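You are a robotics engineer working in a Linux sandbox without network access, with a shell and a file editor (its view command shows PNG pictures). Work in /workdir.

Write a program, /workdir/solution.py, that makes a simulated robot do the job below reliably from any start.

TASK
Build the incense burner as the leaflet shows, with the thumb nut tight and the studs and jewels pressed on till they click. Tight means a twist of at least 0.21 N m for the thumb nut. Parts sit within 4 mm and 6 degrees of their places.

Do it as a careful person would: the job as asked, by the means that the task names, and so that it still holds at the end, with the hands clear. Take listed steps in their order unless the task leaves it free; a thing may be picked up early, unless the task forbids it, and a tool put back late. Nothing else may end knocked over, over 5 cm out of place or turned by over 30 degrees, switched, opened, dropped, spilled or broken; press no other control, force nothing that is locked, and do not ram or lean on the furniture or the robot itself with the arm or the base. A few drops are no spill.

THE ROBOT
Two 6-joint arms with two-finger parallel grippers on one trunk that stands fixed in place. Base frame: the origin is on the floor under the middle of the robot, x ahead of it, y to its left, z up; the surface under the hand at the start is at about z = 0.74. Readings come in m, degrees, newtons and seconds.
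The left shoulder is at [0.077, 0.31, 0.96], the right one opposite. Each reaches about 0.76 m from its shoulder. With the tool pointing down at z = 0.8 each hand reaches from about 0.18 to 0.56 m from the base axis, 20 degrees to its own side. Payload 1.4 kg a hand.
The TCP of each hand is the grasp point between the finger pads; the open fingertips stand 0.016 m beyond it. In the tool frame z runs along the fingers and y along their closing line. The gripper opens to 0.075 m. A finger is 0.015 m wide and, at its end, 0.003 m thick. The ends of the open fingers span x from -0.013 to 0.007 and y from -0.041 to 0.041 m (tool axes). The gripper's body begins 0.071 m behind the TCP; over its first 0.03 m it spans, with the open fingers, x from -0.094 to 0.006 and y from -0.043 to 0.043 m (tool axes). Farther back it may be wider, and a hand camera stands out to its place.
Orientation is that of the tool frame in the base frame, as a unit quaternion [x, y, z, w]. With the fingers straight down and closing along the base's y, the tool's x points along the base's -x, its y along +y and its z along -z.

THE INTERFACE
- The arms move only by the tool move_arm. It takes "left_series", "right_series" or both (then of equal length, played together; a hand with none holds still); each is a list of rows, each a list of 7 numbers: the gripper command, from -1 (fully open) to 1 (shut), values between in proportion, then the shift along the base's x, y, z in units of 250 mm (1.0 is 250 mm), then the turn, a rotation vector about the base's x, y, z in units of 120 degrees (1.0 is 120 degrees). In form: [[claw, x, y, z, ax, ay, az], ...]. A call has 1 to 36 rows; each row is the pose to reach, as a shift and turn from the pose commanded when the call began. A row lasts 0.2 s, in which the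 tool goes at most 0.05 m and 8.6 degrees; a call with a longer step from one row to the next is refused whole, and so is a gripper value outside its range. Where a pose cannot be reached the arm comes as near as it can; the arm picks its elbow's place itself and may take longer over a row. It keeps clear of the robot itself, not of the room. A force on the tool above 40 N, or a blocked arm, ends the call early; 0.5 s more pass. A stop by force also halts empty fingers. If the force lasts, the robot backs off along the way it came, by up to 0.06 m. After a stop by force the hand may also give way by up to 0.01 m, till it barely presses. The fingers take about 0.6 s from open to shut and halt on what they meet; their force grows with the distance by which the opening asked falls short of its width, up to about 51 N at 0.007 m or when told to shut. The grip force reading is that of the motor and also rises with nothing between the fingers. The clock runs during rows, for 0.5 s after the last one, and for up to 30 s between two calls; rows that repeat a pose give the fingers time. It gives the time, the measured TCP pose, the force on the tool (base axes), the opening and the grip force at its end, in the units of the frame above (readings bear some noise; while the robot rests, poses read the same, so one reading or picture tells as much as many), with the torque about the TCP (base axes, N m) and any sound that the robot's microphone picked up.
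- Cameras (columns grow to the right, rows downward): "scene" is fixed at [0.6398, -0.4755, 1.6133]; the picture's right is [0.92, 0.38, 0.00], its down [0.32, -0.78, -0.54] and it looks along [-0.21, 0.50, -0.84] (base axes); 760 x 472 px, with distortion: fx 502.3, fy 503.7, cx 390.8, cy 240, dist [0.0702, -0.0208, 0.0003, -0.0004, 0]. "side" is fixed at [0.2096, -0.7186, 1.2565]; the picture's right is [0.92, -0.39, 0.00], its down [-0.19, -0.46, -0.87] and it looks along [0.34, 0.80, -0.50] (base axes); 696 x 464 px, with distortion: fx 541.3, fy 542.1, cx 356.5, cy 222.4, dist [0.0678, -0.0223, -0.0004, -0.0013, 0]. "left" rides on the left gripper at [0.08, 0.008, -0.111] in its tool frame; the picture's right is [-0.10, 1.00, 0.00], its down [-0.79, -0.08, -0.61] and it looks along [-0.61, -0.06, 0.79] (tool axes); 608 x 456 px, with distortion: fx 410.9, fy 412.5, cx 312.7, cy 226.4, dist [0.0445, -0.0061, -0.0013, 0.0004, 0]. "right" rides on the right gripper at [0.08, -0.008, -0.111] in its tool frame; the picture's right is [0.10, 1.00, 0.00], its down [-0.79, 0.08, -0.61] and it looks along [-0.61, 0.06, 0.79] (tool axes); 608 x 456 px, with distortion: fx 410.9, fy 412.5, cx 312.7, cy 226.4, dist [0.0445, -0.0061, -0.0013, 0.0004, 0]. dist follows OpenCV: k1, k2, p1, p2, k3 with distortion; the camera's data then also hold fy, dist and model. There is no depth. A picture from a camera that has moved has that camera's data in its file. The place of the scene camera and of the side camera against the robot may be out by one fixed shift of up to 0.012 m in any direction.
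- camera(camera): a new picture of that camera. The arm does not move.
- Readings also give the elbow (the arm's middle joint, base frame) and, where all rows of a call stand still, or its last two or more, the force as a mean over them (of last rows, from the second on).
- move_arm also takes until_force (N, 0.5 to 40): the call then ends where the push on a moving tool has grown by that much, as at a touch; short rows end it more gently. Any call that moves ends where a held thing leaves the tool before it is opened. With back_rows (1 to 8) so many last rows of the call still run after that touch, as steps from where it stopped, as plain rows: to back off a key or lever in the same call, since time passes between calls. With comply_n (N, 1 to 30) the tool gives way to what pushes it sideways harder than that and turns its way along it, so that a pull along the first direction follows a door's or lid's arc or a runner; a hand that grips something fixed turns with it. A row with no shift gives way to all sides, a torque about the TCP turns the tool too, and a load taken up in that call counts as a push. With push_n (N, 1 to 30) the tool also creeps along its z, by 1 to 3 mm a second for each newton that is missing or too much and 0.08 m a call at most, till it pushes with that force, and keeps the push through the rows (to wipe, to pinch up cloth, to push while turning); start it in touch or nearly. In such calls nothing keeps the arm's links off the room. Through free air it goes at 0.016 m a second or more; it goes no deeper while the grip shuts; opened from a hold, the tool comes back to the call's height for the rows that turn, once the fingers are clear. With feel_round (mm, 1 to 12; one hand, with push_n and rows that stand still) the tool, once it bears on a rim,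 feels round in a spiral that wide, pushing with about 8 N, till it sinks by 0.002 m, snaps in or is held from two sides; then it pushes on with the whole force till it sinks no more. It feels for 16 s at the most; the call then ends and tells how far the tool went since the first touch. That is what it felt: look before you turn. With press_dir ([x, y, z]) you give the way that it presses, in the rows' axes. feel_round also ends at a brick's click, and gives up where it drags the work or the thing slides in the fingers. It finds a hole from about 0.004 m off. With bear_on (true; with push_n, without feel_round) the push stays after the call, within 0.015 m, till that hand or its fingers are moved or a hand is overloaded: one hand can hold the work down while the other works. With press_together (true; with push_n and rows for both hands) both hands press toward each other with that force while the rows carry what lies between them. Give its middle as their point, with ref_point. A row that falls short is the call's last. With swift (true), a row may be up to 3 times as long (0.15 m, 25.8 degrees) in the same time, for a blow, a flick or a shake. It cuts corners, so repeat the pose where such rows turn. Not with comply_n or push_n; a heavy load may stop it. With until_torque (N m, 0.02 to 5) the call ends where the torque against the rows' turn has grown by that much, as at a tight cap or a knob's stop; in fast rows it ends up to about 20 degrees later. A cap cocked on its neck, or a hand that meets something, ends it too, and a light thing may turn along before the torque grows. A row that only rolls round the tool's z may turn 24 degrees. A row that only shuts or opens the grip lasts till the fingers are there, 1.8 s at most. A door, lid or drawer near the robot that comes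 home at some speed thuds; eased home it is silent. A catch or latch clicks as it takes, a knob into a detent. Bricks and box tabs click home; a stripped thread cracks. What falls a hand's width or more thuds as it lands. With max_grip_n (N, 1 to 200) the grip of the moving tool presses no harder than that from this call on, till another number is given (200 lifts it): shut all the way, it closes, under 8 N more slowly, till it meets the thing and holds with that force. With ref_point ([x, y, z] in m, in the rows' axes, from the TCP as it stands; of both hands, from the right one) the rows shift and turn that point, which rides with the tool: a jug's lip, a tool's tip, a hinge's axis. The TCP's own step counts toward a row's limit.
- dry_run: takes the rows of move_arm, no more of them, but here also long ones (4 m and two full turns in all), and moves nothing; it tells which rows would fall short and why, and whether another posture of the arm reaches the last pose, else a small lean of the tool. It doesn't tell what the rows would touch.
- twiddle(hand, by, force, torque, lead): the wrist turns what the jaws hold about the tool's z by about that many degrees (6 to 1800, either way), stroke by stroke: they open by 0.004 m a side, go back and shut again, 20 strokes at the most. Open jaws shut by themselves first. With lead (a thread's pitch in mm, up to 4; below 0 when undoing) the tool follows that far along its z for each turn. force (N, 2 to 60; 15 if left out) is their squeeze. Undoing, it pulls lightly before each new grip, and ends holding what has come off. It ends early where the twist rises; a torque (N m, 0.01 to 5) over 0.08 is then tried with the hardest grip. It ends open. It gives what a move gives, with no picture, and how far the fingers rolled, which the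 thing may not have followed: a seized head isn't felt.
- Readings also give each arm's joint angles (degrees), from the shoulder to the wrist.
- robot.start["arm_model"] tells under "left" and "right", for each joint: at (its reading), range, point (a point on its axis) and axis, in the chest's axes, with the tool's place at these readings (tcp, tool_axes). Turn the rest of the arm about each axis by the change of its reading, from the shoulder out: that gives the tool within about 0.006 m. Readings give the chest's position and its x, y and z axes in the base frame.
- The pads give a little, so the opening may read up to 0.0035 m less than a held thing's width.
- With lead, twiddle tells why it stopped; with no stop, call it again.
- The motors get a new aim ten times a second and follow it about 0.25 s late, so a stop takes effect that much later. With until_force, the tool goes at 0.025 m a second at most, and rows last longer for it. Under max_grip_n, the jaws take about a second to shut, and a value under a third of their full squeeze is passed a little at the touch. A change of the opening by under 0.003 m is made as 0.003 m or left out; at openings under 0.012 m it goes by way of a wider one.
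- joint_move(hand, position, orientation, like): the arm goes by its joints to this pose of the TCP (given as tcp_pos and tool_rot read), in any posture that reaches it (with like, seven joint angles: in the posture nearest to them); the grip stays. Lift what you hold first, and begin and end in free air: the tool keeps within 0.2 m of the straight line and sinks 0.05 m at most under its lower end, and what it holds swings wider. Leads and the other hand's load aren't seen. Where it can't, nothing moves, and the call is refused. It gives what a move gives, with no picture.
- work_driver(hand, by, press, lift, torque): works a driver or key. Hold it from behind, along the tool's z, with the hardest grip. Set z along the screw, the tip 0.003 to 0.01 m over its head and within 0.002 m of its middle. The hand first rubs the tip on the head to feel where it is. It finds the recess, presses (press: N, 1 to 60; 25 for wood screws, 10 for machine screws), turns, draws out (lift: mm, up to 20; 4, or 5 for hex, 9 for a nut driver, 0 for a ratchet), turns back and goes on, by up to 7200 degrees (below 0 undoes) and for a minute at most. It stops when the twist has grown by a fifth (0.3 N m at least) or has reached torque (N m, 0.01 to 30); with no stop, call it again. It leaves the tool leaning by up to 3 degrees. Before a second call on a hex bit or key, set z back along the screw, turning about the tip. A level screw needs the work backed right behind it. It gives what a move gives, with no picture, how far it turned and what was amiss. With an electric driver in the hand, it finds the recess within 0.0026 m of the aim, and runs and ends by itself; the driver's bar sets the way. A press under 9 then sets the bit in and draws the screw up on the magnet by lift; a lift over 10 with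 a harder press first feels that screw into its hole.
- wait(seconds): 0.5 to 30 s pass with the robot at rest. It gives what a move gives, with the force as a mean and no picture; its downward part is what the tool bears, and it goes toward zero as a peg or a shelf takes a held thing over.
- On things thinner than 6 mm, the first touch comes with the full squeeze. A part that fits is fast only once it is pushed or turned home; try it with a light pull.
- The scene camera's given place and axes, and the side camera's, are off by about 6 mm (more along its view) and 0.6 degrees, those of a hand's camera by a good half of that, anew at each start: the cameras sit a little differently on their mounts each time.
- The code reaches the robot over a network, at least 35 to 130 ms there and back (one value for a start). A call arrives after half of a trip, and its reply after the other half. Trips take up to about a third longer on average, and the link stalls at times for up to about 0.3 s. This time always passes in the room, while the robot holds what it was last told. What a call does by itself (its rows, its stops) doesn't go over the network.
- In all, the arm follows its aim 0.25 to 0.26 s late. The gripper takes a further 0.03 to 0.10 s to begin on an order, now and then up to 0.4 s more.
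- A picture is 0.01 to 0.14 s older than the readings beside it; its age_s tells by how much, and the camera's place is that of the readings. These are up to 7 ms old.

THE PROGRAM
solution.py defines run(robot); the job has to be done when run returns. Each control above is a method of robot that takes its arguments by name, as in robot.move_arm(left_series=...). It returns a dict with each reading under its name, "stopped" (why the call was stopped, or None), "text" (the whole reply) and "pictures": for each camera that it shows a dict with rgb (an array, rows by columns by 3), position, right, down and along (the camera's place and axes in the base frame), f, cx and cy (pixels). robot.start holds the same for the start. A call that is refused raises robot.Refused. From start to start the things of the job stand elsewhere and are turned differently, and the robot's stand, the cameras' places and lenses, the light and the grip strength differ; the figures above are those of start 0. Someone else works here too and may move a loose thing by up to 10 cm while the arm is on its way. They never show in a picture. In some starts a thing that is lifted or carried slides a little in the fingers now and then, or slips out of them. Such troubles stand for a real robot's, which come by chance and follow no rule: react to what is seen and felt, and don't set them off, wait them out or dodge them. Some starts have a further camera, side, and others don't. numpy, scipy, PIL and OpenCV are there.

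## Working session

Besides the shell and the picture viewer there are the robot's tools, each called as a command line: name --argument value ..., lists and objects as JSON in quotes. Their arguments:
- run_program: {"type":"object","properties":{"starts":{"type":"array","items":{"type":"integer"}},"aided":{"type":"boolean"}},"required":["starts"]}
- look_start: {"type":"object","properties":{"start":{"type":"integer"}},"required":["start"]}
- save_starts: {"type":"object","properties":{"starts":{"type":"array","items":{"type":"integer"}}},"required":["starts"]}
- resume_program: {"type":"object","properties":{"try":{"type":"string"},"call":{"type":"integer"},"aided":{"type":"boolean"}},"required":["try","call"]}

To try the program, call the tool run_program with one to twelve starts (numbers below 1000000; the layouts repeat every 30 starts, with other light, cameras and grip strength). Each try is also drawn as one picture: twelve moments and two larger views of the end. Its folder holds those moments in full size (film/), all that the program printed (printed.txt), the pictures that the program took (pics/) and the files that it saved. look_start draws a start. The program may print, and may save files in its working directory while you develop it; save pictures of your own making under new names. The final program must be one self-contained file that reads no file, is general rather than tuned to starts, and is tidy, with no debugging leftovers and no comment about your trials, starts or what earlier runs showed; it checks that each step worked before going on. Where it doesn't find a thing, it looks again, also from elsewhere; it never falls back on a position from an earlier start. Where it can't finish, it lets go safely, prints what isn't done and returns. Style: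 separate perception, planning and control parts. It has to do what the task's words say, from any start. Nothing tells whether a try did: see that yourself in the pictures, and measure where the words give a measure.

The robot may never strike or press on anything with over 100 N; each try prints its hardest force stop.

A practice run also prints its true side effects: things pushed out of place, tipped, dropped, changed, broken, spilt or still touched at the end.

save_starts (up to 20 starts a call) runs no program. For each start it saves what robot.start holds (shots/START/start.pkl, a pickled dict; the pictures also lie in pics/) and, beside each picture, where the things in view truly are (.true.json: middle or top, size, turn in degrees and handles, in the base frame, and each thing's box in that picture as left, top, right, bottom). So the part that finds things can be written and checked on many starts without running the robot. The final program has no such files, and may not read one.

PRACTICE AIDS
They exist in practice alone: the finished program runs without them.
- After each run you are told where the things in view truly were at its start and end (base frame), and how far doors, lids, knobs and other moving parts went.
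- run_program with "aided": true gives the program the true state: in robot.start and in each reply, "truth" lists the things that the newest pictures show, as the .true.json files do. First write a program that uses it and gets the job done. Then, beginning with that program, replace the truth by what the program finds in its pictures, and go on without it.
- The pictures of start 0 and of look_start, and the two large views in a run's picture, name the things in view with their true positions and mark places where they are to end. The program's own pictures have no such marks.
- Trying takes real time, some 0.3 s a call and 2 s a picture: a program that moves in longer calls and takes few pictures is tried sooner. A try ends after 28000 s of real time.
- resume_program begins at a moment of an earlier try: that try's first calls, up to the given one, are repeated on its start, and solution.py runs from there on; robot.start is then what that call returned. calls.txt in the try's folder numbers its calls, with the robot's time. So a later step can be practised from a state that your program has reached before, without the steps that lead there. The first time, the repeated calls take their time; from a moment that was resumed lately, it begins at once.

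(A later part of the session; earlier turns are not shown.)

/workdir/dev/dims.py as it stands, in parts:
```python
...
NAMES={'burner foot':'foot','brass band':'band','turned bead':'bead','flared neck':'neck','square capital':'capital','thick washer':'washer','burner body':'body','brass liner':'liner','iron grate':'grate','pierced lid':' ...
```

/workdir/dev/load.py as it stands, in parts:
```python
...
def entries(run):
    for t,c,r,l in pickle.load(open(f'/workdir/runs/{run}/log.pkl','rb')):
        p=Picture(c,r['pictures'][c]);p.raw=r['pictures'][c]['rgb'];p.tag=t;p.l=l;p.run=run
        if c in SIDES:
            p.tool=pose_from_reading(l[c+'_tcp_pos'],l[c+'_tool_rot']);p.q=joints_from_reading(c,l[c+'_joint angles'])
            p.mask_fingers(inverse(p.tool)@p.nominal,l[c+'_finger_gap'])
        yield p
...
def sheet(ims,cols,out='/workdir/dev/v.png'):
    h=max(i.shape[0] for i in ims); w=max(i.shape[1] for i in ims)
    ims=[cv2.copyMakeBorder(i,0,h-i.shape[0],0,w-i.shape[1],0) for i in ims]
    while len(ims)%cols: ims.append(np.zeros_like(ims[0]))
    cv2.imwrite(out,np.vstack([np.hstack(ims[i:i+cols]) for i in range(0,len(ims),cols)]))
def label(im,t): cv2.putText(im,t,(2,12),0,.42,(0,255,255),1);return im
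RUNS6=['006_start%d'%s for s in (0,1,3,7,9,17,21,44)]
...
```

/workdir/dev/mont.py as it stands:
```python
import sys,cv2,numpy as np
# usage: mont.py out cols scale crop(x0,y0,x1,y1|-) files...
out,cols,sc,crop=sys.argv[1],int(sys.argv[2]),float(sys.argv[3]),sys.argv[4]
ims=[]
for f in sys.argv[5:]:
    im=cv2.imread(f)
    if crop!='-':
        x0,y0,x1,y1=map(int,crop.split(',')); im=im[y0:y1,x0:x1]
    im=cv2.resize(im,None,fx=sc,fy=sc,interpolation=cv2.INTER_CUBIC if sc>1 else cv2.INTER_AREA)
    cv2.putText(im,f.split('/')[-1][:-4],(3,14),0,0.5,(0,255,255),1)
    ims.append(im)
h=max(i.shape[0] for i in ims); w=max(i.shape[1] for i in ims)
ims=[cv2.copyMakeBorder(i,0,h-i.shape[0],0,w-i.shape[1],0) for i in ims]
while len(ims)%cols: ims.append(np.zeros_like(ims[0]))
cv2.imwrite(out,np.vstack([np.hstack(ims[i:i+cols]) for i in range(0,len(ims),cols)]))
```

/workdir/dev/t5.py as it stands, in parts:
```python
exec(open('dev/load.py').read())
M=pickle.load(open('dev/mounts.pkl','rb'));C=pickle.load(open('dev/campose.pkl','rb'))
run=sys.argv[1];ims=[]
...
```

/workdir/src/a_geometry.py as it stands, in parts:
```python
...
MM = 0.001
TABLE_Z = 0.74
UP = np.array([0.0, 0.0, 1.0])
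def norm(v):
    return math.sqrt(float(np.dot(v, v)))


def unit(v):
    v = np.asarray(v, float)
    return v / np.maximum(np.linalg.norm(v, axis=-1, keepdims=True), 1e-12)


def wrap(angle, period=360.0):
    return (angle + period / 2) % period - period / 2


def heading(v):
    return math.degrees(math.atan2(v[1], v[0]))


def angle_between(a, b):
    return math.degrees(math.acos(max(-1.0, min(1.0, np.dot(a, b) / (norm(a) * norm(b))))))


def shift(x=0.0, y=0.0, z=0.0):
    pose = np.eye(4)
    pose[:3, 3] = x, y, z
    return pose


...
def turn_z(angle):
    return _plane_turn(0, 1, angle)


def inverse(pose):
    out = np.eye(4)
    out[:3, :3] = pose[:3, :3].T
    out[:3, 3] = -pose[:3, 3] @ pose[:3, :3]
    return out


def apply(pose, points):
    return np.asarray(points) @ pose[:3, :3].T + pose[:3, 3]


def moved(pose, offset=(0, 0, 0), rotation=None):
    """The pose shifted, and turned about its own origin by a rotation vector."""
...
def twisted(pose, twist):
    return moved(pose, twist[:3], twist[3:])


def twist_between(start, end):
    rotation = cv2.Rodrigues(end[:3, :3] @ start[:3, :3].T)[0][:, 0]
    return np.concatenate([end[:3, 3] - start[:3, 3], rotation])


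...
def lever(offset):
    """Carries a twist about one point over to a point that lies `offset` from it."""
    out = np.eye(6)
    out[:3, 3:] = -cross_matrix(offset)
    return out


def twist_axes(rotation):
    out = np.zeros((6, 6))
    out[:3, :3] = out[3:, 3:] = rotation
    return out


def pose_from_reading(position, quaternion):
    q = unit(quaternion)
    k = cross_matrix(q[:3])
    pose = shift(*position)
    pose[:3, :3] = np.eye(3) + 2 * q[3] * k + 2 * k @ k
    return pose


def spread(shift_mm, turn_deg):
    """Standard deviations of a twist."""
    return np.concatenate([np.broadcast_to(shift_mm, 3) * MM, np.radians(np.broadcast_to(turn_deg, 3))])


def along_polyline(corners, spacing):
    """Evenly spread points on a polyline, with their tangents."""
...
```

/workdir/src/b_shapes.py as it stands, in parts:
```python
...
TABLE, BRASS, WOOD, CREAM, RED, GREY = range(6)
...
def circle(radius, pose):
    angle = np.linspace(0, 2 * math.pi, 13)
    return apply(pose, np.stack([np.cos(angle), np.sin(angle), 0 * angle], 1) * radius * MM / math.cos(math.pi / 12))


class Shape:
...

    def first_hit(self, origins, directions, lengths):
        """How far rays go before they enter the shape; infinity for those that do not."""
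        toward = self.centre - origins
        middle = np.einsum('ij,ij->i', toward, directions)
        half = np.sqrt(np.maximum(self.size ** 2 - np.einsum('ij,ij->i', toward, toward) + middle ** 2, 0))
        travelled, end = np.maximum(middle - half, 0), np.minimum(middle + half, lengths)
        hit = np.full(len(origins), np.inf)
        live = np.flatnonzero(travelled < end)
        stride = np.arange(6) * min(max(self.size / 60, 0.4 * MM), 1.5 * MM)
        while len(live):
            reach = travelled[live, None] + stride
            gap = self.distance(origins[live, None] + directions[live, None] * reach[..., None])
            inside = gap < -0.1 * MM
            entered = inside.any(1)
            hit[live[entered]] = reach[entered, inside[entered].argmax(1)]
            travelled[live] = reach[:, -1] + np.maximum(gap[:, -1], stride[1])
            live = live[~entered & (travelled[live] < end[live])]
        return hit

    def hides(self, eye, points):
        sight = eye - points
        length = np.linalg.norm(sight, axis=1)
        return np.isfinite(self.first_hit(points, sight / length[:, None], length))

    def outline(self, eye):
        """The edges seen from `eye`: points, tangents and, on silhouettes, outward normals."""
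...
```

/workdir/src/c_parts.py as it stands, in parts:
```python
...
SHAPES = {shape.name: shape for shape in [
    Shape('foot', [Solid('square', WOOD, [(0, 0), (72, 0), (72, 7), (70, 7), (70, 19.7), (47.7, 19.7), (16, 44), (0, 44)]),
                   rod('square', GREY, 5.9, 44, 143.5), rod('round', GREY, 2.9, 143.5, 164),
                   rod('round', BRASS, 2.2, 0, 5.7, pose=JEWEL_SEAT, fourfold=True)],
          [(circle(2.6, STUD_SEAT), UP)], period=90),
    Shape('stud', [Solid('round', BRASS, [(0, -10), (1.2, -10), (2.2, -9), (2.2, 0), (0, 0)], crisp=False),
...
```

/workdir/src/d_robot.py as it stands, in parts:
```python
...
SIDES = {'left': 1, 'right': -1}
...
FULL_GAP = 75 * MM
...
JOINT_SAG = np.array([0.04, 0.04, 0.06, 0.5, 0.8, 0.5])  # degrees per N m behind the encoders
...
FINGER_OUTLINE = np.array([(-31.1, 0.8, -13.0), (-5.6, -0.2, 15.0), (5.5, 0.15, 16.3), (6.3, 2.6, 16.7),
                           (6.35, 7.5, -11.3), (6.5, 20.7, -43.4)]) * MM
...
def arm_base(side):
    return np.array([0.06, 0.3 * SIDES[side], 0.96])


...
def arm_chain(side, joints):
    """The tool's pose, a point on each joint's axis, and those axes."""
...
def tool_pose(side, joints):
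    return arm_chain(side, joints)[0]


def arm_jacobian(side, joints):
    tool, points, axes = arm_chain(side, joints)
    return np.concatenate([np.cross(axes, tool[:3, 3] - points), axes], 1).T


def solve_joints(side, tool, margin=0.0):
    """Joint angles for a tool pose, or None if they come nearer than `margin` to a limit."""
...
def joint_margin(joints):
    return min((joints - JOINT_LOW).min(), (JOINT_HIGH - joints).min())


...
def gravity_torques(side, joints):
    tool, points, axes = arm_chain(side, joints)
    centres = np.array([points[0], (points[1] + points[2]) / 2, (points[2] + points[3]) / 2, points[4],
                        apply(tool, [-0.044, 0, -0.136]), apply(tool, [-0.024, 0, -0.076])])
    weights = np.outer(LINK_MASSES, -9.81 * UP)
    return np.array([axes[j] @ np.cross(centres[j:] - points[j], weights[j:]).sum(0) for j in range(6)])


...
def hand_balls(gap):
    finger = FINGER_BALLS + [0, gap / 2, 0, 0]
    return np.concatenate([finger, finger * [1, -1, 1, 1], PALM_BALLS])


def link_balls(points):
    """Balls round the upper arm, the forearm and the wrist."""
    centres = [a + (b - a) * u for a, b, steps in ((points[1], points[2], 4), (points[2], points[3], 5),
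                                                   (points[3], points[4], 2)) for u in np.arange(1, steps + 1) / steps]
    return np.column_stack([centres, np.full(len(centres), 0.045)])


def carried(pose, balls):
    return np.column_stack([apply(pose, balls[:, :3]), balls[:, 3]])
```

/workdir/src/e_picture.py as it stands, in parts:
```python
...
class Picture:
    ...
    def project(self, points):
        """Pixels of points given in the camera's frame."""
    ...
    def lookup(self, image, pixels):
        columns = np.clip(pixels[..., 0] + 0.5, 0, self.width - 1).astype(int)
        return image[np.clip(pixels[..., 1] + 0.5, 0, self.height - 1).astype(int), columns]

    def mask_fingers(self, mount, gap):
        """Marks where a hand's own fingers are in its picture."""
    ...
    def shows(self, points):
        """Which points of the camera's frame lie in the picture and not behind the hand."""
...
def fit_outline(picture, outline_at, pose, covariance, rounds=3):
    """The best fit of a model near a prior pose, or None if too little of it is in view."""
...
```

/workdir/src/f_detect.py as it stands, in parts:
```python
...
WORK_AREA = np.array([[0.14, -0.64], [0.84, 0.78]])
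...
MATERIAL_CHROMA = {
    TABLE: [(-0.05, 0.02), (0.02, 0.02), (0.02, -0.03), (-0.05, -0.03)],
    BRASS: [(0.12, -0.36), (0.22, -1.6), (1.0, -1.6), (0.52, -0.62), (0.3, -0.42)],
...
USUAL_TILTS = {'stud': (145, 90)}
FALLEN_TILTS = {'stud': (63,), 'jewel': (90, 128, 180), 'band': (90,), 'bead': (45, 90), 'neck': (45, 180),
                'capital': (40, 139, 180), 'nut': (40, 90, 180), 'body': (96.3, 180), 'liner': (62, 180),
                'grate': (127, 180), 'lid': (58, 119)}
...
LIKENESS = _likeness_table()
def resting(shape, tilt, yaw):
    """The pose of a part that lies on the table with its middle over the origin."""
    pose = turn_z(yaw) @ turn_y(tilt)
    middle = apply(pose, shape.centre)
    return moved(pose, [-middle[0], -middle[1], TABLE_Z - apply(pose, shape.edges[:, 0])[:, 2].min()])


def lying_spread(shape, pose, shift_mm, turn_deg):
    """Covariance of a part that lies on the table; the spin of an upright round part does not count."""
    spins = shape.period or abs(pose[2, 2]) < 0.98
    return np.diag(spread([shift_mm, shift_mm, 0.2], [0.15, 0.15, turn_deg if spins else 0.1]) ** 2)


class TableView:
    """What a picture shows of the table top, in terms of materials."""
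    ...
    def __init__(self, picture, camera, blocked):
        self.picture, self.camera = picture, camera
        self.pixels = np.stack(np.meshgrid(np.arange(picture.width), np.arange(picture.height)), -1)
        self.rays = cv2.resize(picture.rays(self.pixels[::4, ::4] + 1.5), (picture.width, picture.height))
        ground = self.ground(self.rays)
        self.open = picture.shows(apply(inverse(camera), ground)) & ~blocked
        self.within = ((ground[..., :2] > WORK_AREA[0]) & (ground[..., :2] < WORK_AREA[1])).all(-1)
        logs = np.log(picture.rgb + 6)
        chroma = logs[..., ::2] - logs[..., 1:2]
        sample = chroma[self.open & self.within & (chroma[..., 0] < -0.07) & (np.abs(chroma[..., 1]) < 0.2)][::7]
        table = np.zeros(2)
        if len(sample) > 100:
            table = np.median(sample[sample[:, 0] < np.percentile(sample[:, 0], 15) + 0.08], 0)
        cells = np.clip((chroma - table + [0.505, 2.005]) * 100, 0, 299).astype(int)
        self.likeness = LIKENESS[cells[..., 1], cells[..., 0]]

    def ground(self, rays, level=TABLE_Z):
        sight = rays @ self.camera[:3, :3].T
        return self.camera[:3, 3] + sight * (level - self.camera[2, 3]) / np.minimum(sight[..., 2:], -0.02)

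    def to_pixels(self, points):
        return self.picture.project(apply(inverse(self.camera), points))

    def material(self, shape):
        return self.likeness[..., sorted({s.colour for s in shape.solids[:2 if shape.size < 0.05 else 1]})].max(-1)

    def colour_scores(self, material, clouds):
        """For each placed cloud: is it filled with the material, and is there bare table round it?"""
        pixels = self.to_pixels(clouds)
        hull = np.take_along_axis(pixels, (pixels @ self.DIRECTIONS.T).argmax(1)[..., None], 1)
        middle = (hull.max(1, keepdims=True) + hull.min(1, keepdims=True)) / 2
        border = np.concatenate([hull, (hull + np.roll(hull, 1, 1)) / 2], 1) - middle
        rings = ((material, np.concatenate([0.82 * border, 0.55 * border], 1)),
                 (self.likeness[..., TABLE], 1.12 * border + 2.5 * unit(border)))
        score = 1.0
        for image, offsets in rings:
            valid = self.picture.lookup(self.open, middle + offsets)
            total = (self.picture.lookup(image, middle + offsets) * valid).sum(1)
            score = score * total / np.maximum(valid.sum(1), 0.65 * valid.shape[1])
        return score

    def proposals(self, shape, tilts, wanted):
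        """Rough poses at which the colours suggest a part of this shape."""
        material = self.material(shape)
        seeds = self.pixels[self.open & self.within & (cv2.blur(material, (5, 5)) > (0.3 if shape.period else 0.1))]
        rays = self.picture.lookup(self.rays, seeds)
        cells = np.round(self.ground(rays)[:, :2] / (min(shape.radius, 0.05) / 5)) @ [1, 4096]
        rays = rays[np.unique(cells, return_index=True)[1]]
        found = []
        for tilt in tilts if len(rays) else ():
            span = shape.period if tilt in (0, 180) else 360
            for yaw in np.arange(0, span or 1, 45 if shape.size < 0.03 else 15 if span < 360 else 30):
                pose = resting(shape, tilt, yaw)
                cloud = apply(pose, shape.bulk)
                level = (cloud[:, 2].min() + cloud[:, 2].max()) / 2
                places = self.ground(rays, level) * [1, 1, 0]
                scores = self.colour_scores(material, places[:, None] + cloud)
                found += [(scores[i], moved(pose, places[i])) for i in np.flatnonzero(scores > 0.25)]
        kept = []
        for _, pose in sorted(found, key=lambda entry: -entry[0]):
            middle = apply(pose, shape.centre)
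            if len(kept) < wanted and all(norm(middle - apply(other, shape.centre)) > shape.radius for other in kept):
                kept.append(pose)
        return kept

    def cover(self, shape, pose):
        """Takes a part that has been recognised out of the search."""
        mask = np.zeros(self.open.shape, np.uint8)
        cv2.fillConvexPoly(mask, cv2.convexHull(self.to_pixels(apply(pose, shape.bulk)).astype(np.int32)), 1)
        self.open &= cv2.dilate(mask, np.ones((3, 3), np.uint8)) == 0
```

View /workdir/dev/v.png

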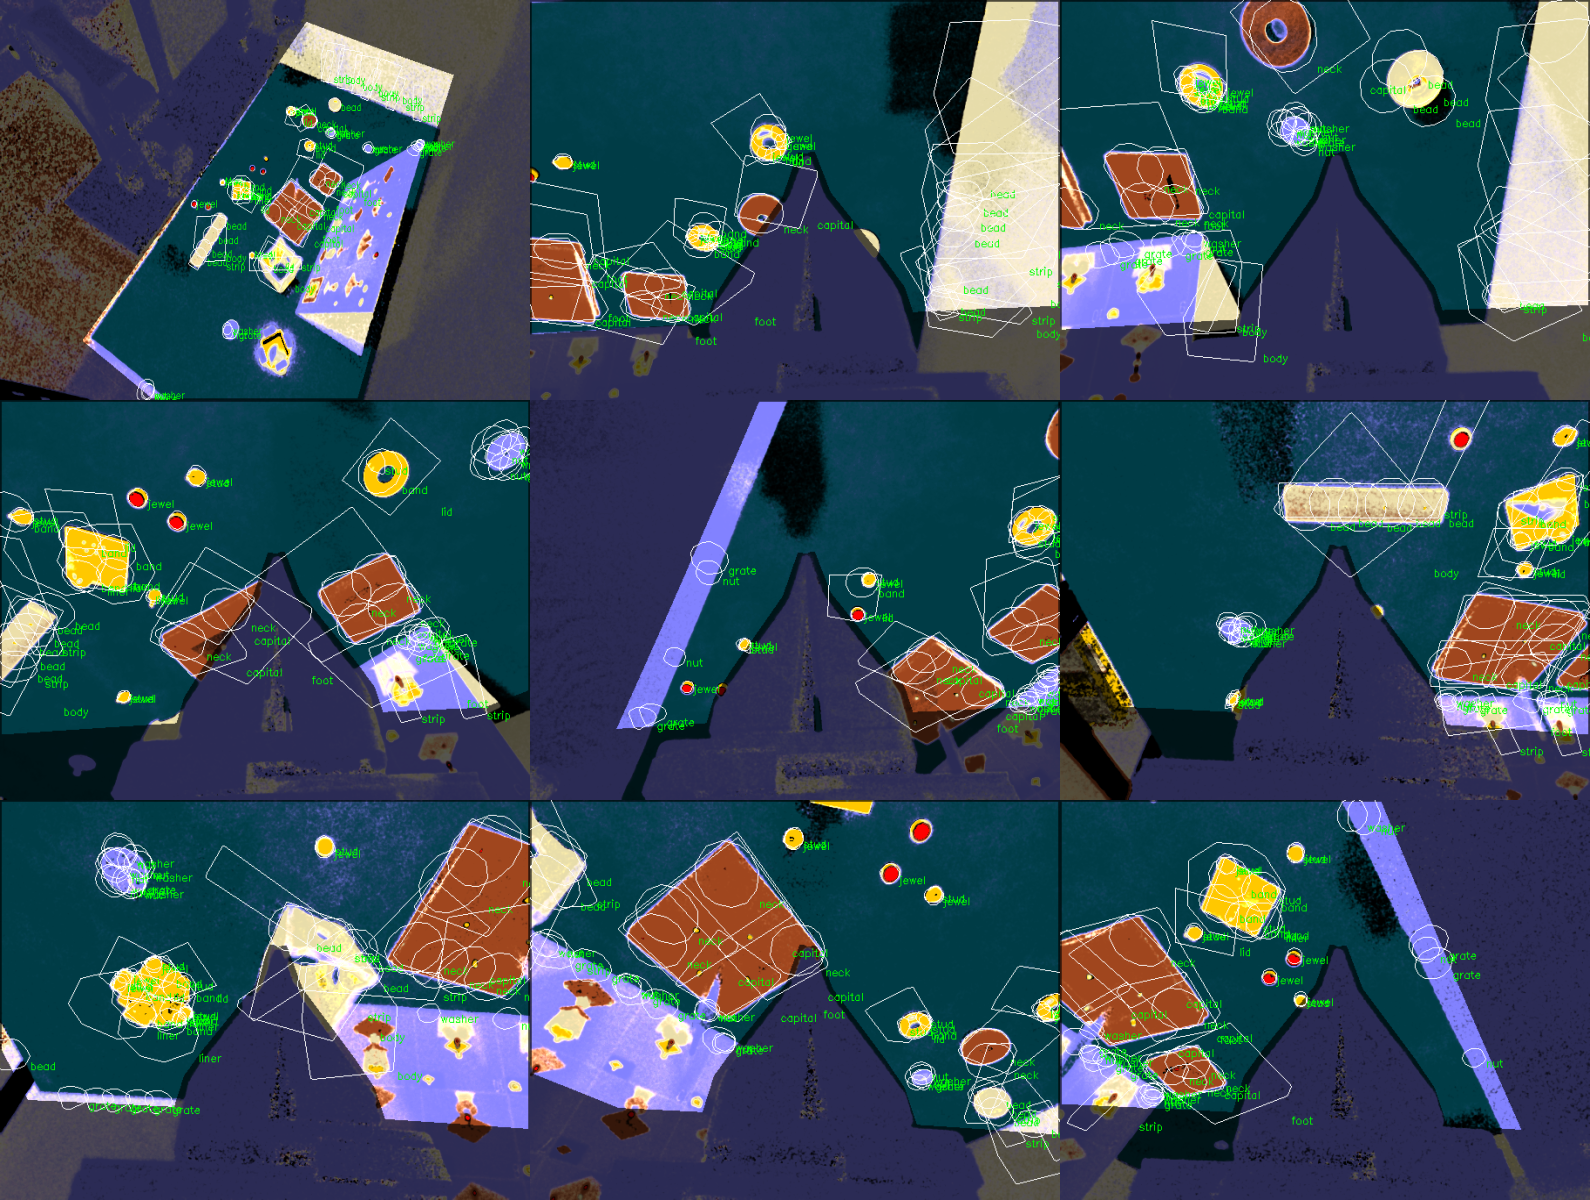

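```bash
cd /workdir && python3 - <<'E'
s=open('src/f_detect.py').read()
s=s.replace("TABLE: [(-0.05, 0.02), (0.02, 0.02), (0.02, -0.03), (-0.05, -0.03)]","TABLE: [(-0.2, 0.06), (0.03, 0.03), (0.02, -0.05), (-0.2, -0.15)]")
s=s.replace("""        self.likeness = LIKENESS[cells[..., 1], cells[..., 0]]
""","""        self.likeness = LIKENESS[cells[..., 1], cells[..., 0]]
        glare = 0.8 * (picture.rgb[..., 0] > 240)
        for material in (BRASS, CREAM, GREY):
            self.likeness[..., material] = np.maximum(self.likeness[..., material], glare)
        red, brass = self.likeness[..., RED], self.likeness[..., BRASS]
        self.gem = np.maximum(red, brass * cv2.dilate(red, np.ones((15, 15), np.uint8)))
""")
a=s.index("    def material(self, shape):");b=s.index("        pixels = self.to_pixels(clouds)")
s=s[:a]+'''    def material(self, shape, tilt):
        return self.gem if shape.name == 'jewel' and tilt < 45 else self.likeness[..., shape.solids[0].colour]

    def colour_scores(self, material, clouds):
        """For each placed cloud: is it filled with the material, and is there bare table round it?"""
'''+s[b:]
a=s.index("    def proposals(");b=s.index("    def cover(")
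s=s[:a]+'''    def colour_score(self, shape, pose):
        material = self.material(shape, angle_between(pose[:3, 2], UP))
        return float(self.colour_scores(material, apply(pose, shape.bulk)[None])[0])

    def places(self, shape, rest, rays):
        """The shifts that bring a resting part's bulk onto each ray."""
        cloud = apply(rest, shape.bulk)
        middle = (cloud.min(0) + cloud.max(0)) / 2
        return self.ground(rays, middle[2]) - middle

    def proposals(self, shape, tilt, wanted):
        """Pairs of a resting pose and a ray on which the colours suggest a part of this shape."""
        material = self.material(shape, tilt)
        seeds = self.pixels[self.open & self.within & (cv2.blur(material, (9, 9)) > 0.15)]
        rays = self.picture.lookup(self.rays, seeds)
        cells = np.round(self.ground(rays)[:, :2] / (min(shape.radius, 0.05) / 5)) @ [1, 4096]
        rays = rays[np.unique(cells, return_index=True)[1]]
        span = shape.period if tilt in (0, 180) else 360
        yaws = np.arange(0, span or 1, 90 if shape.size < 0.02 else 15)
        found = []
        for yaw in yaws if len(rays) else ():
            rest = resting(shape, tilt, yaw)
            places = self.places(shape, rest, rays)
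            scores = self.colour_scores(material, places[:, None] + apply(rest, shape.bulk))
            found += [(scores[i], rest, rays[i], places[i]) for i in np.flatnonzero(scores > 0.3)]
        kept = []
        for entry in sorted(found, key=lambda e: -e[0]):
            if len(kept) < wanted and all(norm(entry[3] - other[3]) > shape.radius for other in kept):
                kept.append(entry)
        return [entry[1:3] for entry in kept]

    def bare(self, points):
        """Which points lie where the picture shows nothing but table."""
        local = apply(inverse(self.camera), points)
        clear = self.open & (self.likeness[..., TABLE] > 0.6)
        return self.picture.shows(local) & self.picture.lookup(clear, self.picture.project(local))

'''+s[b:]
open('src/f_detect.py','w').write(s)
s=open('src/e_picture.py').read()
s+='''def find_mount(shots, nominal):
    """A hand camera's place in the tool's frame, from pictures of the fingers at known gaps."""
    def finger_edges(gap):
        corners = FINGER_OUTLINE[0 if gap > 0.05 else 2:] + [0, gap / 2, 0]
        lines = [along_polyline(corners * [1, sign, 1], 2.8 * MM) for sign in (-1, 1)]
        points, tangents = (np.concatenate(column) for column in zip(*lines))
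        return lambda pose: (points, tangents, 0 * points)

    pose = inverse(nominal)
    covariance = lever(pose[:3, 3]) @ np.diag(spread([3, 2.5, 4], 0.25) ** 2) @ lever(pose[:3, 3]).T
    for picture, gap in shots:
        fit = fit_outline(picture, finger_edges(gap), pose, covariance)
        if fit is not None and fit.support > 0.45:
            pose, covariance = fit.pose, np.linalg.inv(np.linalg.inv(covariance) + fit.information)
    return inverse(pose)


'''
open('src/e_picture.py','w').write(s)
s=open('src/b_shapes.py').read()
s=s.replace('''    def first_hit(self''','''    def alike(self, pose, other):
        """Of the poses in which the shape looks the same as in `pose`, the one nearest to `other`."""
        between = pose[:3, :3].T @ other[:3, :3]
        spin = heading([between[0, 0] + between[1, 1], between[1, 0] - between[0, 1]])
        return pose @ turn_z(spin - wrap(spin, self.period) if self.period else spin)

    def first_hit(self''')
open('src/b_shapes.py','w').write(s)
s=open('src/c_parts.py').read()
s=s.rstrip()+'''
COUNTS = {name: {'stud': 4, 'jewel': 4, 'band': 2}.get(name, 1) for name in SHAPES}


'''
open('src/c_parts.py','w').write(s)
E
cat > src/g_belief.py <<'E'
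# =============================================================================
# Perception: where everything is, as one Kalman filter over a tree of frames
# =============================================================================


class Frame:
    """Something with an uncertain pose in its parent's frame; the room has no frame of its own."""

    def __init__(self, parent, local):
        self.parent, self.local = parent, local

    @property
    def pose(self):
        return self.local if self.parent is None else self.parent.pose @ self.local

    def sensitivity(self):
        return np.eye(6)

    def correct(self, change):
        self.local = twisted(self.local, change)

    def rides_on(self, frame):
        return self is frame or (self.parent is not None and self.parent.rides_on(frame))


class Thing(Frame):
    def __init__(self, shape, pose):
        super().__init__(None, pose)
        self.shape, self.name = shape, shape.name
        self.evidence = self.closest_look = 0.0

    @property
    def middle(self):
        return apply(self.pose, self.shape.centre)


class Hand(Frame):
    """The true tool frame: the joints' readings plus unknown offsets and the sag under gravity."""

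    def __init__(self, side):
        super().__init__(Frame(None, shift(*arm_base(side))), np.eye(4))
        self.side, self.gap = side, FULL_GAP
        self.joints, self.offsets = np.zeros(6), np.zeros(6)

    def bend(self, joints):
        return self.offsets + JOINT_SAG * gravity_torques(self.side, joints)

    def read(self, joints):
        self.joints, self.true_joints = joints, joints + self.bend(joints)
        self.local = moved(tool_pose(self.side, self.true_joints), -arm_base(self.side))

    def sensitivity(self):
        return arm_jacobian(self.side, self.true_joints)

    def correct(self, change):
        self.offsets = self.offsets + np.degrees(change)
        self.read(self.joints)

    @property
    def stand(self):
        """Carries the arm's model to where the arm truly stands."""
        return self.parent.local @ shift(*-arm_base(self.side))

    def pose_at(self, joints):
        return self.stand @ tool_pose(self.side, joints + self.bend(joints))

    def joints_for(self, pose, margin=0.0):
        """The readings at which the tool truly has this pose, or None if it is out of reach."""
        joints = solve_joints(self.side, inverse(self.stand) @ pose, -10)
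        if joints is None or joint_margin(joints - self.offsets) < margin:
            return None
        return joints - self.bend(joints - self.offsets)

    def balls(self, joints=None, gap=None):
        tool, points, _ = arm_chain(self.side, self.true_joints + (0 if joints is None else joints - self.joints))
        hand = carried(tool, hand_balls(self.gap if gap is None else gap))
        return carried(self.stand, np.concatenate([hand, link_balls(points)]))


class Belief:
    def __init__(self):
        self.frames, self.covariance = [], np.zeros((0, 0))

    def _slot(self, frame):
        first = 6 * self.frames.index(frame)
        return slice(first, first + 6)

    def add(self, frame, covariance):
        self.frames.append(frame)
        self.covariance = np.pad(self.covariance, (0, 6))
        self.loosen(frame, covariance)
        return frame

    def remove(self, frame):
        slot = self._slot(frame)
        self.covariance = np.delete(np.delete(self.covariance, slot, 0), slot, 1)
        self.frames.remove(frame)

    def loosen(self, frame, covariance):
        self.covariance[self._slot(frame), self._slot(frame)] += covariance

    def reset(self, frame, parent, local, covariance):
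        self.remove(frame)
        frame.parent, frame.local = parent, local
        self.add(frame, covariance)

    def _jacobian(self, frame, point):
        """How the twist of a frame, taken about a point in the room's axes, depends on the state."""
        jacobian = np.zeros((6, len(self.covariance)))
        while frame is not None:
            axes = np.eye(3) if frame.parent is None else frame.parent.pose[:3, :3]
            jacobian[:, self._slot(frame)] = lever(point - frame.pose[:3, 3]) @ twist_axes(axes) @ frame.sensitivity()
            frame = frame.parent
        return jacobian

    def _relative(self, frame, base):
        pose, base_pose = frame.pose, np.eye(4) if base is None else base.pose
        jacobian = self._jacobian(frame, pose[:3, 3]) - self._jacobian(base, pose[:3, 3])
        return inverse(base_pose) @ pose, twist_axes(base_pose[:3, :3].T) @ jacobian

    def expect(self, frame, base):
        """The pose of one frame in another, with its covariance."""
        pose, jacobian = self._relative(frame, base)
        return pose, jacobian @ self.covariance @ jacobian.T

    def observe(self, frame, base, pose, information, pull=0.0):
        """Takes in a measurement of one frame's pose in another."""
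        applied = np.zeros(len(self.covariance))
        for _ in range(3):
            expected, jacobian = self._relative(frame, base)
            shared = self.covariance @ jacobian.T
            gain = shared @ np.linalg.inv(np.eye(6) + information @ jacobian @ shared)
            change = gain @ (information @ (twist_between(expected, pose) + jacobian @ applied) + pull)
            for each, step in zip(self.frames, (change - applied).reshape(-1, 6)):
                each.correct(step)
            applied = change
        self.covariance -= gain @ information @ shared.T
        self.covariance = (self.covariance + self.covariance.T) / 2

    def attach(self, frame, parent):
        """Lets a frame ride on another one from now on, where it is."""
        local, jacobian = self._relative(frame, parent)
        slot = self._slot(frame)
        self.covariance[slot] = jacobian @ self.covariance
        self.covariance[:, slot] = self.covariance @ jacobian.T
        frame.parent, frame.local = parent, local


E
cat > src/h_world.py <<'E'
def behind_balls(eye, points, balls):
    """Which points are hidden from the eye by any of the balls."""
    sight, centres = points - eye, balls[:, :3] - eye
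    length = np.linalg.norm(sight, axis=1, keepdims=True)
    along = (sight / length) @ centres.T
    return (((centres ** 2).sum(1) - along ** 2 < balls[:, 3] ** 2) & (along > 0) & (along < length)).any(1)


class World:
    """The arms, the cameras, the things and the table, as far as the pictures have shown them."""

    CELL = 0.01
    MODEL_ERROR = np.diag(spread(0.25, 0.15) ** 2)

    def __init__(self):
        self.belief = Belief()
        self.hands = {side: Hand(side) for side in SIDES}
        for hand in self.hands.values():
            self.belief.add(hand.parent, np.diag(spread([8, 8, 3.5], 0.6) ** 2))
            self.belief.add(hand, np.diag(np.radians([0.3, 0.5, 0.5, 2.9, 1.7, 2.5]) ** 2))
        self.cameras, self.candidates, self.things = {}, [], []
        axes = [np.arange(low, high, self.CELL) for low, high in WORK_AREA.T]
        self.cells = np.stack(np.meshgrid(*axes, [TABLE_Z], indexing='ij'), -1)[:, :, 0]
        self.seen_bare = np.zeros(self.cells.shape[:2], int)

    def read_arm(self, side, joints, gap):
        hand = self.hands[side]
        travel = min(1.0, np.abs(joints - hand.joints).max() / 40)
        hand.gap = gap
        hand.read(joints)
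        self.belief.loosen(hand, travel * np.eye(6) * math.radians(0.12) ** 2)
        self.belief.loosen(hand.parent, travel * np.diag(spread(0.6, 0) ** 2))

    def add_camera(self, picture, mount=None):
        if mount is None:
            frame, sigmas = Frame(None, picture.nominal), spread(8, 0.6)
        else:
            frame, sigmas = Frame(self.hands[picture.name], mount), spread(0.15, 0.03)
        self.cameras[picture.name] = self.belief.add(frame, np.diag(sigmas ** 2))

    def named(self, name):
        return [thing for thing in self.things if thing.name == name]

    def missing(self):
        return [name for name, count in COUNTS.items() if len(self.named(name)) < count]

    def _other_arms(self, picture):
        return np.concatenate([hand.balls() for side, hand in self.hands.items() if side != picture.name])

    def _outline_source(self, picture, shape, others):
        """A function from a pose in the camera's frame to those edges of the shape that are in sight."""
        camera, balls = self.cameras[picture.name].pose, self._other_arms(picture) + [0, 0, 0, 1.2 * MM]
        eye = camera[:3, 3]

        def outline_at(pose):
            model = shape.outline(inverse(pose)[:3, 3])
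            points = apply(camera @ pose, model[0])
            seen = picture.shows(apply(pose, model[0])) & ~behind_balls(eye, points, balls)
            lifted = points + unit(eye - points) * 1.5 * MM
            for other in others:
                near = seen & behind_balls(eye, eye + 2 * (points - eye), np.append(other.middle, other.shape.size)[None])
                if near.any():
                    to_other = inverse(other.pose)
                    seen[near] = ~other.shape.hides(apply(to_other, eye), apply(to_other, lifted[near]))
            return [column[seen] for column in model]
        return outline_at

    def fit(self, picture, thing, doubt=0.0, pose=None):
        """Fits a thing's outline near its expected pose, or near `pose`; `doubt` is in the room's axes."""
        camera = self.cameras[picture.name]
        expected, covariance = self.belief.expect(thing, camera)
        if pose is not None:
            expected = inverse(camera.pose) @ pose
        if picture.shows(apply(expected, thing.shape.cloud)).mean() < 0.25:
            return None
        axes = twist_axes(camera.pose[:3, :3].T)
        others = [other for other in self.things if other is not thing]
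        return fit_outline(picture, self._outline_source(picture, thing.shape, others), expected,
                           covariance + axes @ (doubt + self.MODEL_ERROR) @ axes.T)

    def accept(self, picture, thing, fit):
        soften = np.linalg.inv(np.eye(6) + fit.information @ self.MODEL_ERROR / 4)
        pose = thing.shape.alike(fit.pose, inverse(self.cameras[picture.name].pose) @ thing.pose)
        self.belief.observe(thing, self.cameras[picture.name], pose, soften @ fit.information, soften @ fit.pull)

    def track(self, picture, thing, least=0.45):
        """Updates a thing from a picture; tells whether it was seen where it should be."""
        fit = self.fit(picture, thing)
        if fit is None or fit.merit < least:
            return False
        self.accept(picture, thing, fit)
        return True

    def table_view(self, picture):
        camera = self.cameras[picture.name].pose
        blocked = np.zeros((picture.height, picture.width), np.uint8)
        for *centre, radius in carried(inverse(camera), self._other_arms(picture)):
            if centre[2] > 0.6 * norm(centre):
                pixel = picture.project(np.array(centre))
                cv2.circle(blocked, (int(pixel[0]), int(pixel[1])), int(picture.focal[0] * radius / centre[2] + 3), 1, -1)
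        return TableView(picture, camera, blocked > 0)

    def _examine(self, picture, view, shape, rest, ray):
        """Fits a proposal's outline; gives its score and the fit."""
        camera = self.cameras[picture.name]
        loosely_turned = shape.size < 0.02 and abs(rest[2, 2]) < 0.98
        best = 0.0, None
        for turn in (0, 90, 180, 270) if loosely_turned else (0,):
            turned = turn_z(turn) @ rest
            trial = Thing(shape, moved(turned, view.places(shape, turned, ray)))
            self.belief.add(trial, lying_spread(shape, turned, 100, 22 if loosely_turned else 7))
            pose, covariance = self.belief.expect(trial, camera)
            self.belief.remove(trial)
            information = np.linalg.inv(covariance + self.MODEL_ERROR)
            information[:3, :3] += (np.eye(3) - np.outer(ray, ray)) / (shape.radius / 9 + 1 * MM) ** 2
            others = [other for other in self.things if norm(other.middle - trial.middle) > 0.8 * other.shape.size + 0.01]
            fit = fit_outline(picture, self._outline_source(picture, shape, others), pose, np.linalg.inv(information), 2)
            if fit is not None:
                score = fit.merit * math.sqrt(view.colour_score(shape, view.camera @ fit.pose))
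                best = max(best, (score, fit), key=lambda entry: entry[0])
        return best

    def _enter(self, picture, shape, score, fit):
        """Books a recognised part, as a known one if one lies there."""
        camera = self.cameras[picture.name]
        pose, look = camera.pose @ fit.pose, picture.focal[0] * shape.radius / norm(fit.pose[:3, 3])
        for thing in self.candidates:
            if thing.shape is shape and thing.parent is None:
                expected, covariance = self.belief.expect(thing, camera)
                away = twist_between(expected, shape.alike(fit.pose, expected))
                if norm(away[:3]) < 3 * math.sqrt(np.trace(covariance[:3, :3])) + shape.radius + 5 * MM:
                    break
        else:
            thing = self.belief.add(Thing(shape, pose), lying_spread(shape, pose, 50, 20))
            self.candidates.append(thing)
            away, covariance = np.zeros(6), 0
        agrees = away @ np.linalg.solve(covariance + np.diag(spread(1.5, 2) ** 2), away) < 25
        if not thing.evidence or (not agrees and look > 0.7 * thing.closest_look):
            self.lay(thing, pose, 50, 20)
            agrees = True
        if agrees:
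            self.accept(picture, thing, fit)
        thing.evidence += score ** 3 * min(look, 25)
        thing.closest_look = max(thing.closest_look, look)

    def lay(self, thing, pose, shift_mm, turn_deg):
        """Takes a thing to lie on the table, in the resting pose that is nearest to `pose`."""
        shape, tilt = thing.shape, angle_between(pose[:3, 2], UP)
        tilt = min(USUAL_TILTS.get(shape.name, (0,)) + FALLEN_TILTS.get(shape.name, ()), key=lambda t: abs(t - tilt))
        rest = resting(shape, tilt, heading(pose[:3, 0] if tilt in (0, 180) else pose[:3, 2]))
        rest = shape.alike(moved(rest, apply(pose, shape.centre) * [1, 1, 0]), pose)
        self.belief.reset(thing, None, rest, lying_spread(shape, rest, shift_mm, turn_deg))

    def _choose_things(self):
        """Keeps the best-attested candidates that neither overlap nor exceed the kit's counts."""
        self.things = []
        for thing in sorted(self.candidates, key=lambda t: (t.parent is None, -t.evidence)):
            overlaps = thing.parent is None and any(
                other.parent is None and norm((other.middle - thing.middle)[:2])
                < 0.7 * (min(other.shape.high[:2]) + min(thing.shape.high[:2])) for other in self.things)
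            if not overlaps and len(self.named(thing.name)) < COUNTS[thing.name]:
                self.things.append(thing)

    def forget(self, thing):
        self.candidates.remove(thing)
        self.belief.remove(thing)
        self._choose_things()

    def drop_vanished(self, view):
        """Forgets loose things in whose place the picture shows bare table."""
        for thing in [t for t in self.candidates if t.parent is None and t.name != 'foot']:
            _, covariance = self.belief.expect(thing, self.cameras[view.picture.name])
            certain = np.trace(covariance[:3, :3]) < (0.7 * thing.shape.radius) ** 2
            if certain and view.bare((apply(thing.pose, thing.shape.cloud) * 3 + thing.middle) / 4).mean() > 0.9:
                self.forget(thing)

    def detect(self, picture, fallen=()):
        """Finds the parts that lie on the table; those named in `fallen` may lie any way up."""
        view, camera = self.table_view(picture), self.cameras[picture.name]
        unexplained = view.open.copy()
        for thing in self.things:
            if thing.parent is not None and apply(inverse(view.camera), thing.middle)[2] > 2 * thing.shape.size:
                view.cover(thing.shape, thing.pose)
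        proposals = [(shape, rest, ray) for name, shape in SHAPES.items()
                     for tilt in USUAL_TILTS.get(name, (0,)) + (FALLEN_TILTS.get(name, ()) if name in fallen else ())
                     for rest, ray in view.proposals(shape, tilt, COUNTS[name] + 2)
                     if sum(t.parent is not None for t in self.named(name)) < COUNTS[name]]
        while proposals:
            poses = [moved(rest, view.places(shape, rest, ray)) for shape, rest, ray in proposals]
            colours = np.array([view.colour_score(p[0], pose) for p, pose in zip(proposals, poses)])
            first = np.argmax((colours > 0.35) * (colours + 4 * np.array([p[0].radius for p in proposals])))
            if colours[first] <= 0.35:
                break
            shape, _, ray = proposals[first]
            cone = 0.7 * shape.radius / norm(poses[first][:3, 3] - view.camera[:3, 3])
            rivals = [i for i, p in enumerate(proposals) if norm(p[2] - ray) < cone and colours[i] > 0.72 * colours[first]]
            (score, fit), shape = max(((self._examine(picture, view, *proposals[i]), proposals[i][0]) for i in rivals),
                                      key=lambda entry: entry[0][0])
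            proposals = [p for i, p in enumerate(proposals) if i not in rivals and colours[i] > 0.2]
            if score > 0.45:
                view.cover(shape, view.camera @ fit.pose)
                self._enter(picture, shape, score, fit)
                self._choose_things()
                view.camera = camera.pose
        view.open = unexplained
        self.drop_vanished(view)

    def map_table(self, picture):
        self.seen_bare += self.table_view(picture).bare(self.cells)


E
cat > dev/survey_test.py <<'E'
exec(open('dev/load.py').read())
M=pickle.load(open('dev/mounts.pkl','rb'));C=pickle.load(open('dev/campose.pkl','rb'))
def wmap(w,sc=.45):
    im=np.zeros((int(700*sc),int(1420*sc),3),np.uint8)
    im[...,1]=cv2.resize((np.minimum(w.seen_bare,3)*40).astype(np.uint8),im.shape[1::-1],interpolation=0)
    f=lambda P:((P[...,:2]-WORK_AREA[0])[...,::-1]*1000*sc).astype(np.int32)
    for t in w.candidates:
        c=(255,255,255) if t in w.things else (0,0,255)
        cv2.polylines(im,[cv2.convexHull(f(apply(t.pose,t.shape.cloud)))],True,c);cv2.putText(im,'%s%.0f'%(t.name[:4],t.evidence),tuple(f(t.middle)+4),0,.33,c)
    return im
ims=[]
for run in RUNS6[int(sys.argv[1])::2]:
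    E=list(entries(run));w=World();t0=time.time()
    for h in SIDES:
        P=[p for p in E if p.name==h];P=[p for p in P if p.finger_gap>.07][:1]+[p for p in P if .02<p.finger_gap<.06][:1]
        m=find_mount([(p,p.finger_gap) for p in P],P[0].mount);w.add_camera(P[0],m)
        e=twist_between(inverse(M[run,h]),inverse(m));print(h,'mount err',e[:3]/MM,np.degrees(e[3:]),end=' ')
    P=[p for p in E if p.tag=='survey' and p.name!='side']
    for p in P:
        for h in SIDES: w.read_arm(h,solve_joints(h,pose_from_reading(p.l[h+'_tcp_pos'],p.l[h+'_tool_rot']),-20),p.l[h+'_finger_gap'])
        if p.name in SIDES: p.mask_fingers(w.cameras[p.name].local,p.finger_gap)
        else: w.add_camera(p)
        w.detect(p);w.map_table(p)
    err={}
    for t in C[run]:
        n=NAMES[t['name']];d=[x.middle-t['centre'] for x in w.named(n)]
        if d: err[n+str(len(err))]=(min(d,key=norm)[:2],t['centre'][:2])
    A=np.array([e[1] for e in err.values()]);B=np.array([e[0] for e in err.values()]);r=B-B.mean(0);a=(A-A.mean(0))[:,::-1]*[-1,1];r-=a*(a*r).sum()/(a*a).sum()
    print('\n',run,'%.0fs'%(time.time()-t0),'missing',w.missing(),'shift',B.mean(0)/MM,{k:round(norm(v)/MM,1) for k,v in zip(err,r) if norm(v)>.0015},[h.offsets[3:].round(1) for h in w.hands.values()])
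    ims.append(label(wmap(w),run));pickle.dump(w,open(f'dev/world_{run}.pkl','wb'))
sheet(ims,1,'dev/v%s.png'%sys.argv[1])
E
(python3 dev/survey_test.py 0 > /tmp/a.txt 2>&1 & python3 dev/survey_test.py 1 > /tmp/b.txt 2>&1; wait); cat /tmp/a.txt /tmp/b.txt; python3 dev/mont.py dev/v.png 2 1 - dev/v0.png dev/v1.png
```

```text
left mount err [-0.    0.05 -0.1 ] [-0.07  0.03 -0.01] right mount err [-0.01  0.04 -0.12] [-0.08  0.08 -0.04] 
 006_start0 30s missing ['liner'] shift [4.28 4.59] {'nut10': 1.5} [array([-4. ,  2.1,  0.3]), array([ 0. , -1.7,  0.4])]
left mount err [ 0.01 -0.06  0.01] [ 0.02 -0.03  0.03] right mount err [-0.01  0.01 -0.04] [-0.1   0.    0.01] 
 006_start3 27s missing [] shift [-3.38 -0.57] {'nut11': 1.6} [array([ 2.3, -2.7, -3.3]), array([ 2.5, -0.7, -0.4])]
left mount err [ 0.01  0.04 -0.28] [-0.11  0.02 -0.01] right mount err [-0.02 -0.04 -0.01] [-0.04 -0.03 -0.02] 
 006_start9 22s missing [] shift [ 6.21 -0.47] {'lid10': 1.7, 'nut11': 4.0, 'stud12': 3.9, 'stud14': 2.3} [array([ 0.8, -2.8, -1.8]), array([-4.2, -0.7, -0.9])]
left mount err [ 0.    0.05 -0.06] [-0.04 -0.04  0.02] right mount err [ 0.01 -0.   -0.05] [-0.09 -0.06 -0.01] 
 006_start21 24s missing [] shift [ -1.69 -15.5 ] {'foot0': 22.8, 'band1': 17.7, 'bead2': 26.4, 'band3': 20.0, 'neck4': 20.7, 'capital5': 24.9, 'washer6': 279.7, 'body7': 27.8, 'liner8': 35.1, 'grate9': 30.5, 'lid10': 15.0, 'nut11': 23.3, 'stud12': 17.6, 'jewel13': 15.3, 'stud14': 12.1, 'jewel15': 13.7} [array([ 2.8, -0.3,  3.8]), array([-1.6, -0.3, -0.1])]
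left mount err [ 0.    0.04 -0.13] [-0.03  0.02  0.  ] right mount err [-0.01 -0.03 -0.05] [-0.02 -0.01  0.01] 
 006_start1 25s missing [] shift [4.24 0.37] {'nut11': 4.2} [array([1.3, 1.2, 0.3]), array([-3.9,  1.6, -2.4])]
left mount err [-0.01  0.01 -0.  ] [-0.07  0.03 -0.03] right mount err [-0.01  0.   -0.01] [-0.08 -0.01 -0.  ] 
 006_start7 25s missing [] shift [ 3.75 -2.46] {'liner8': 1.6} [array([-1.6, -1.3,  2.1]), array([2.6, 1.5, 4.6])]
left mount err [ 0.   -0.   -0.09] [-0.04 -0.03 -0.  ] right mount err [-0.04  0.04 -0.07] [-0.12  0.06 -0.04] 
 006_start17 22s missing [] shift [ 1.42 -1.4 ] {'nut11': 3.1, 'jewel15': 1.7} [array([-2.9, -0.9, -2.8]), array([1.5, 0.1, 0.4])]
left mount err [-0.    0.01 -0.02] [-0.05 -0.01  0.  ] right mount err [-0.   -0.1  -0.01] [ 0.02  0.02 -0.01] 
 006_start44 25s missing [] shift [ 0.4  -1.22] {'bead2': 1.7, 'liner8': 1.5, 'nut11': 5.1} [array([ 0.8, -0.9, -4. ]), array([ 0.2,  1.1, -0.3])]
```

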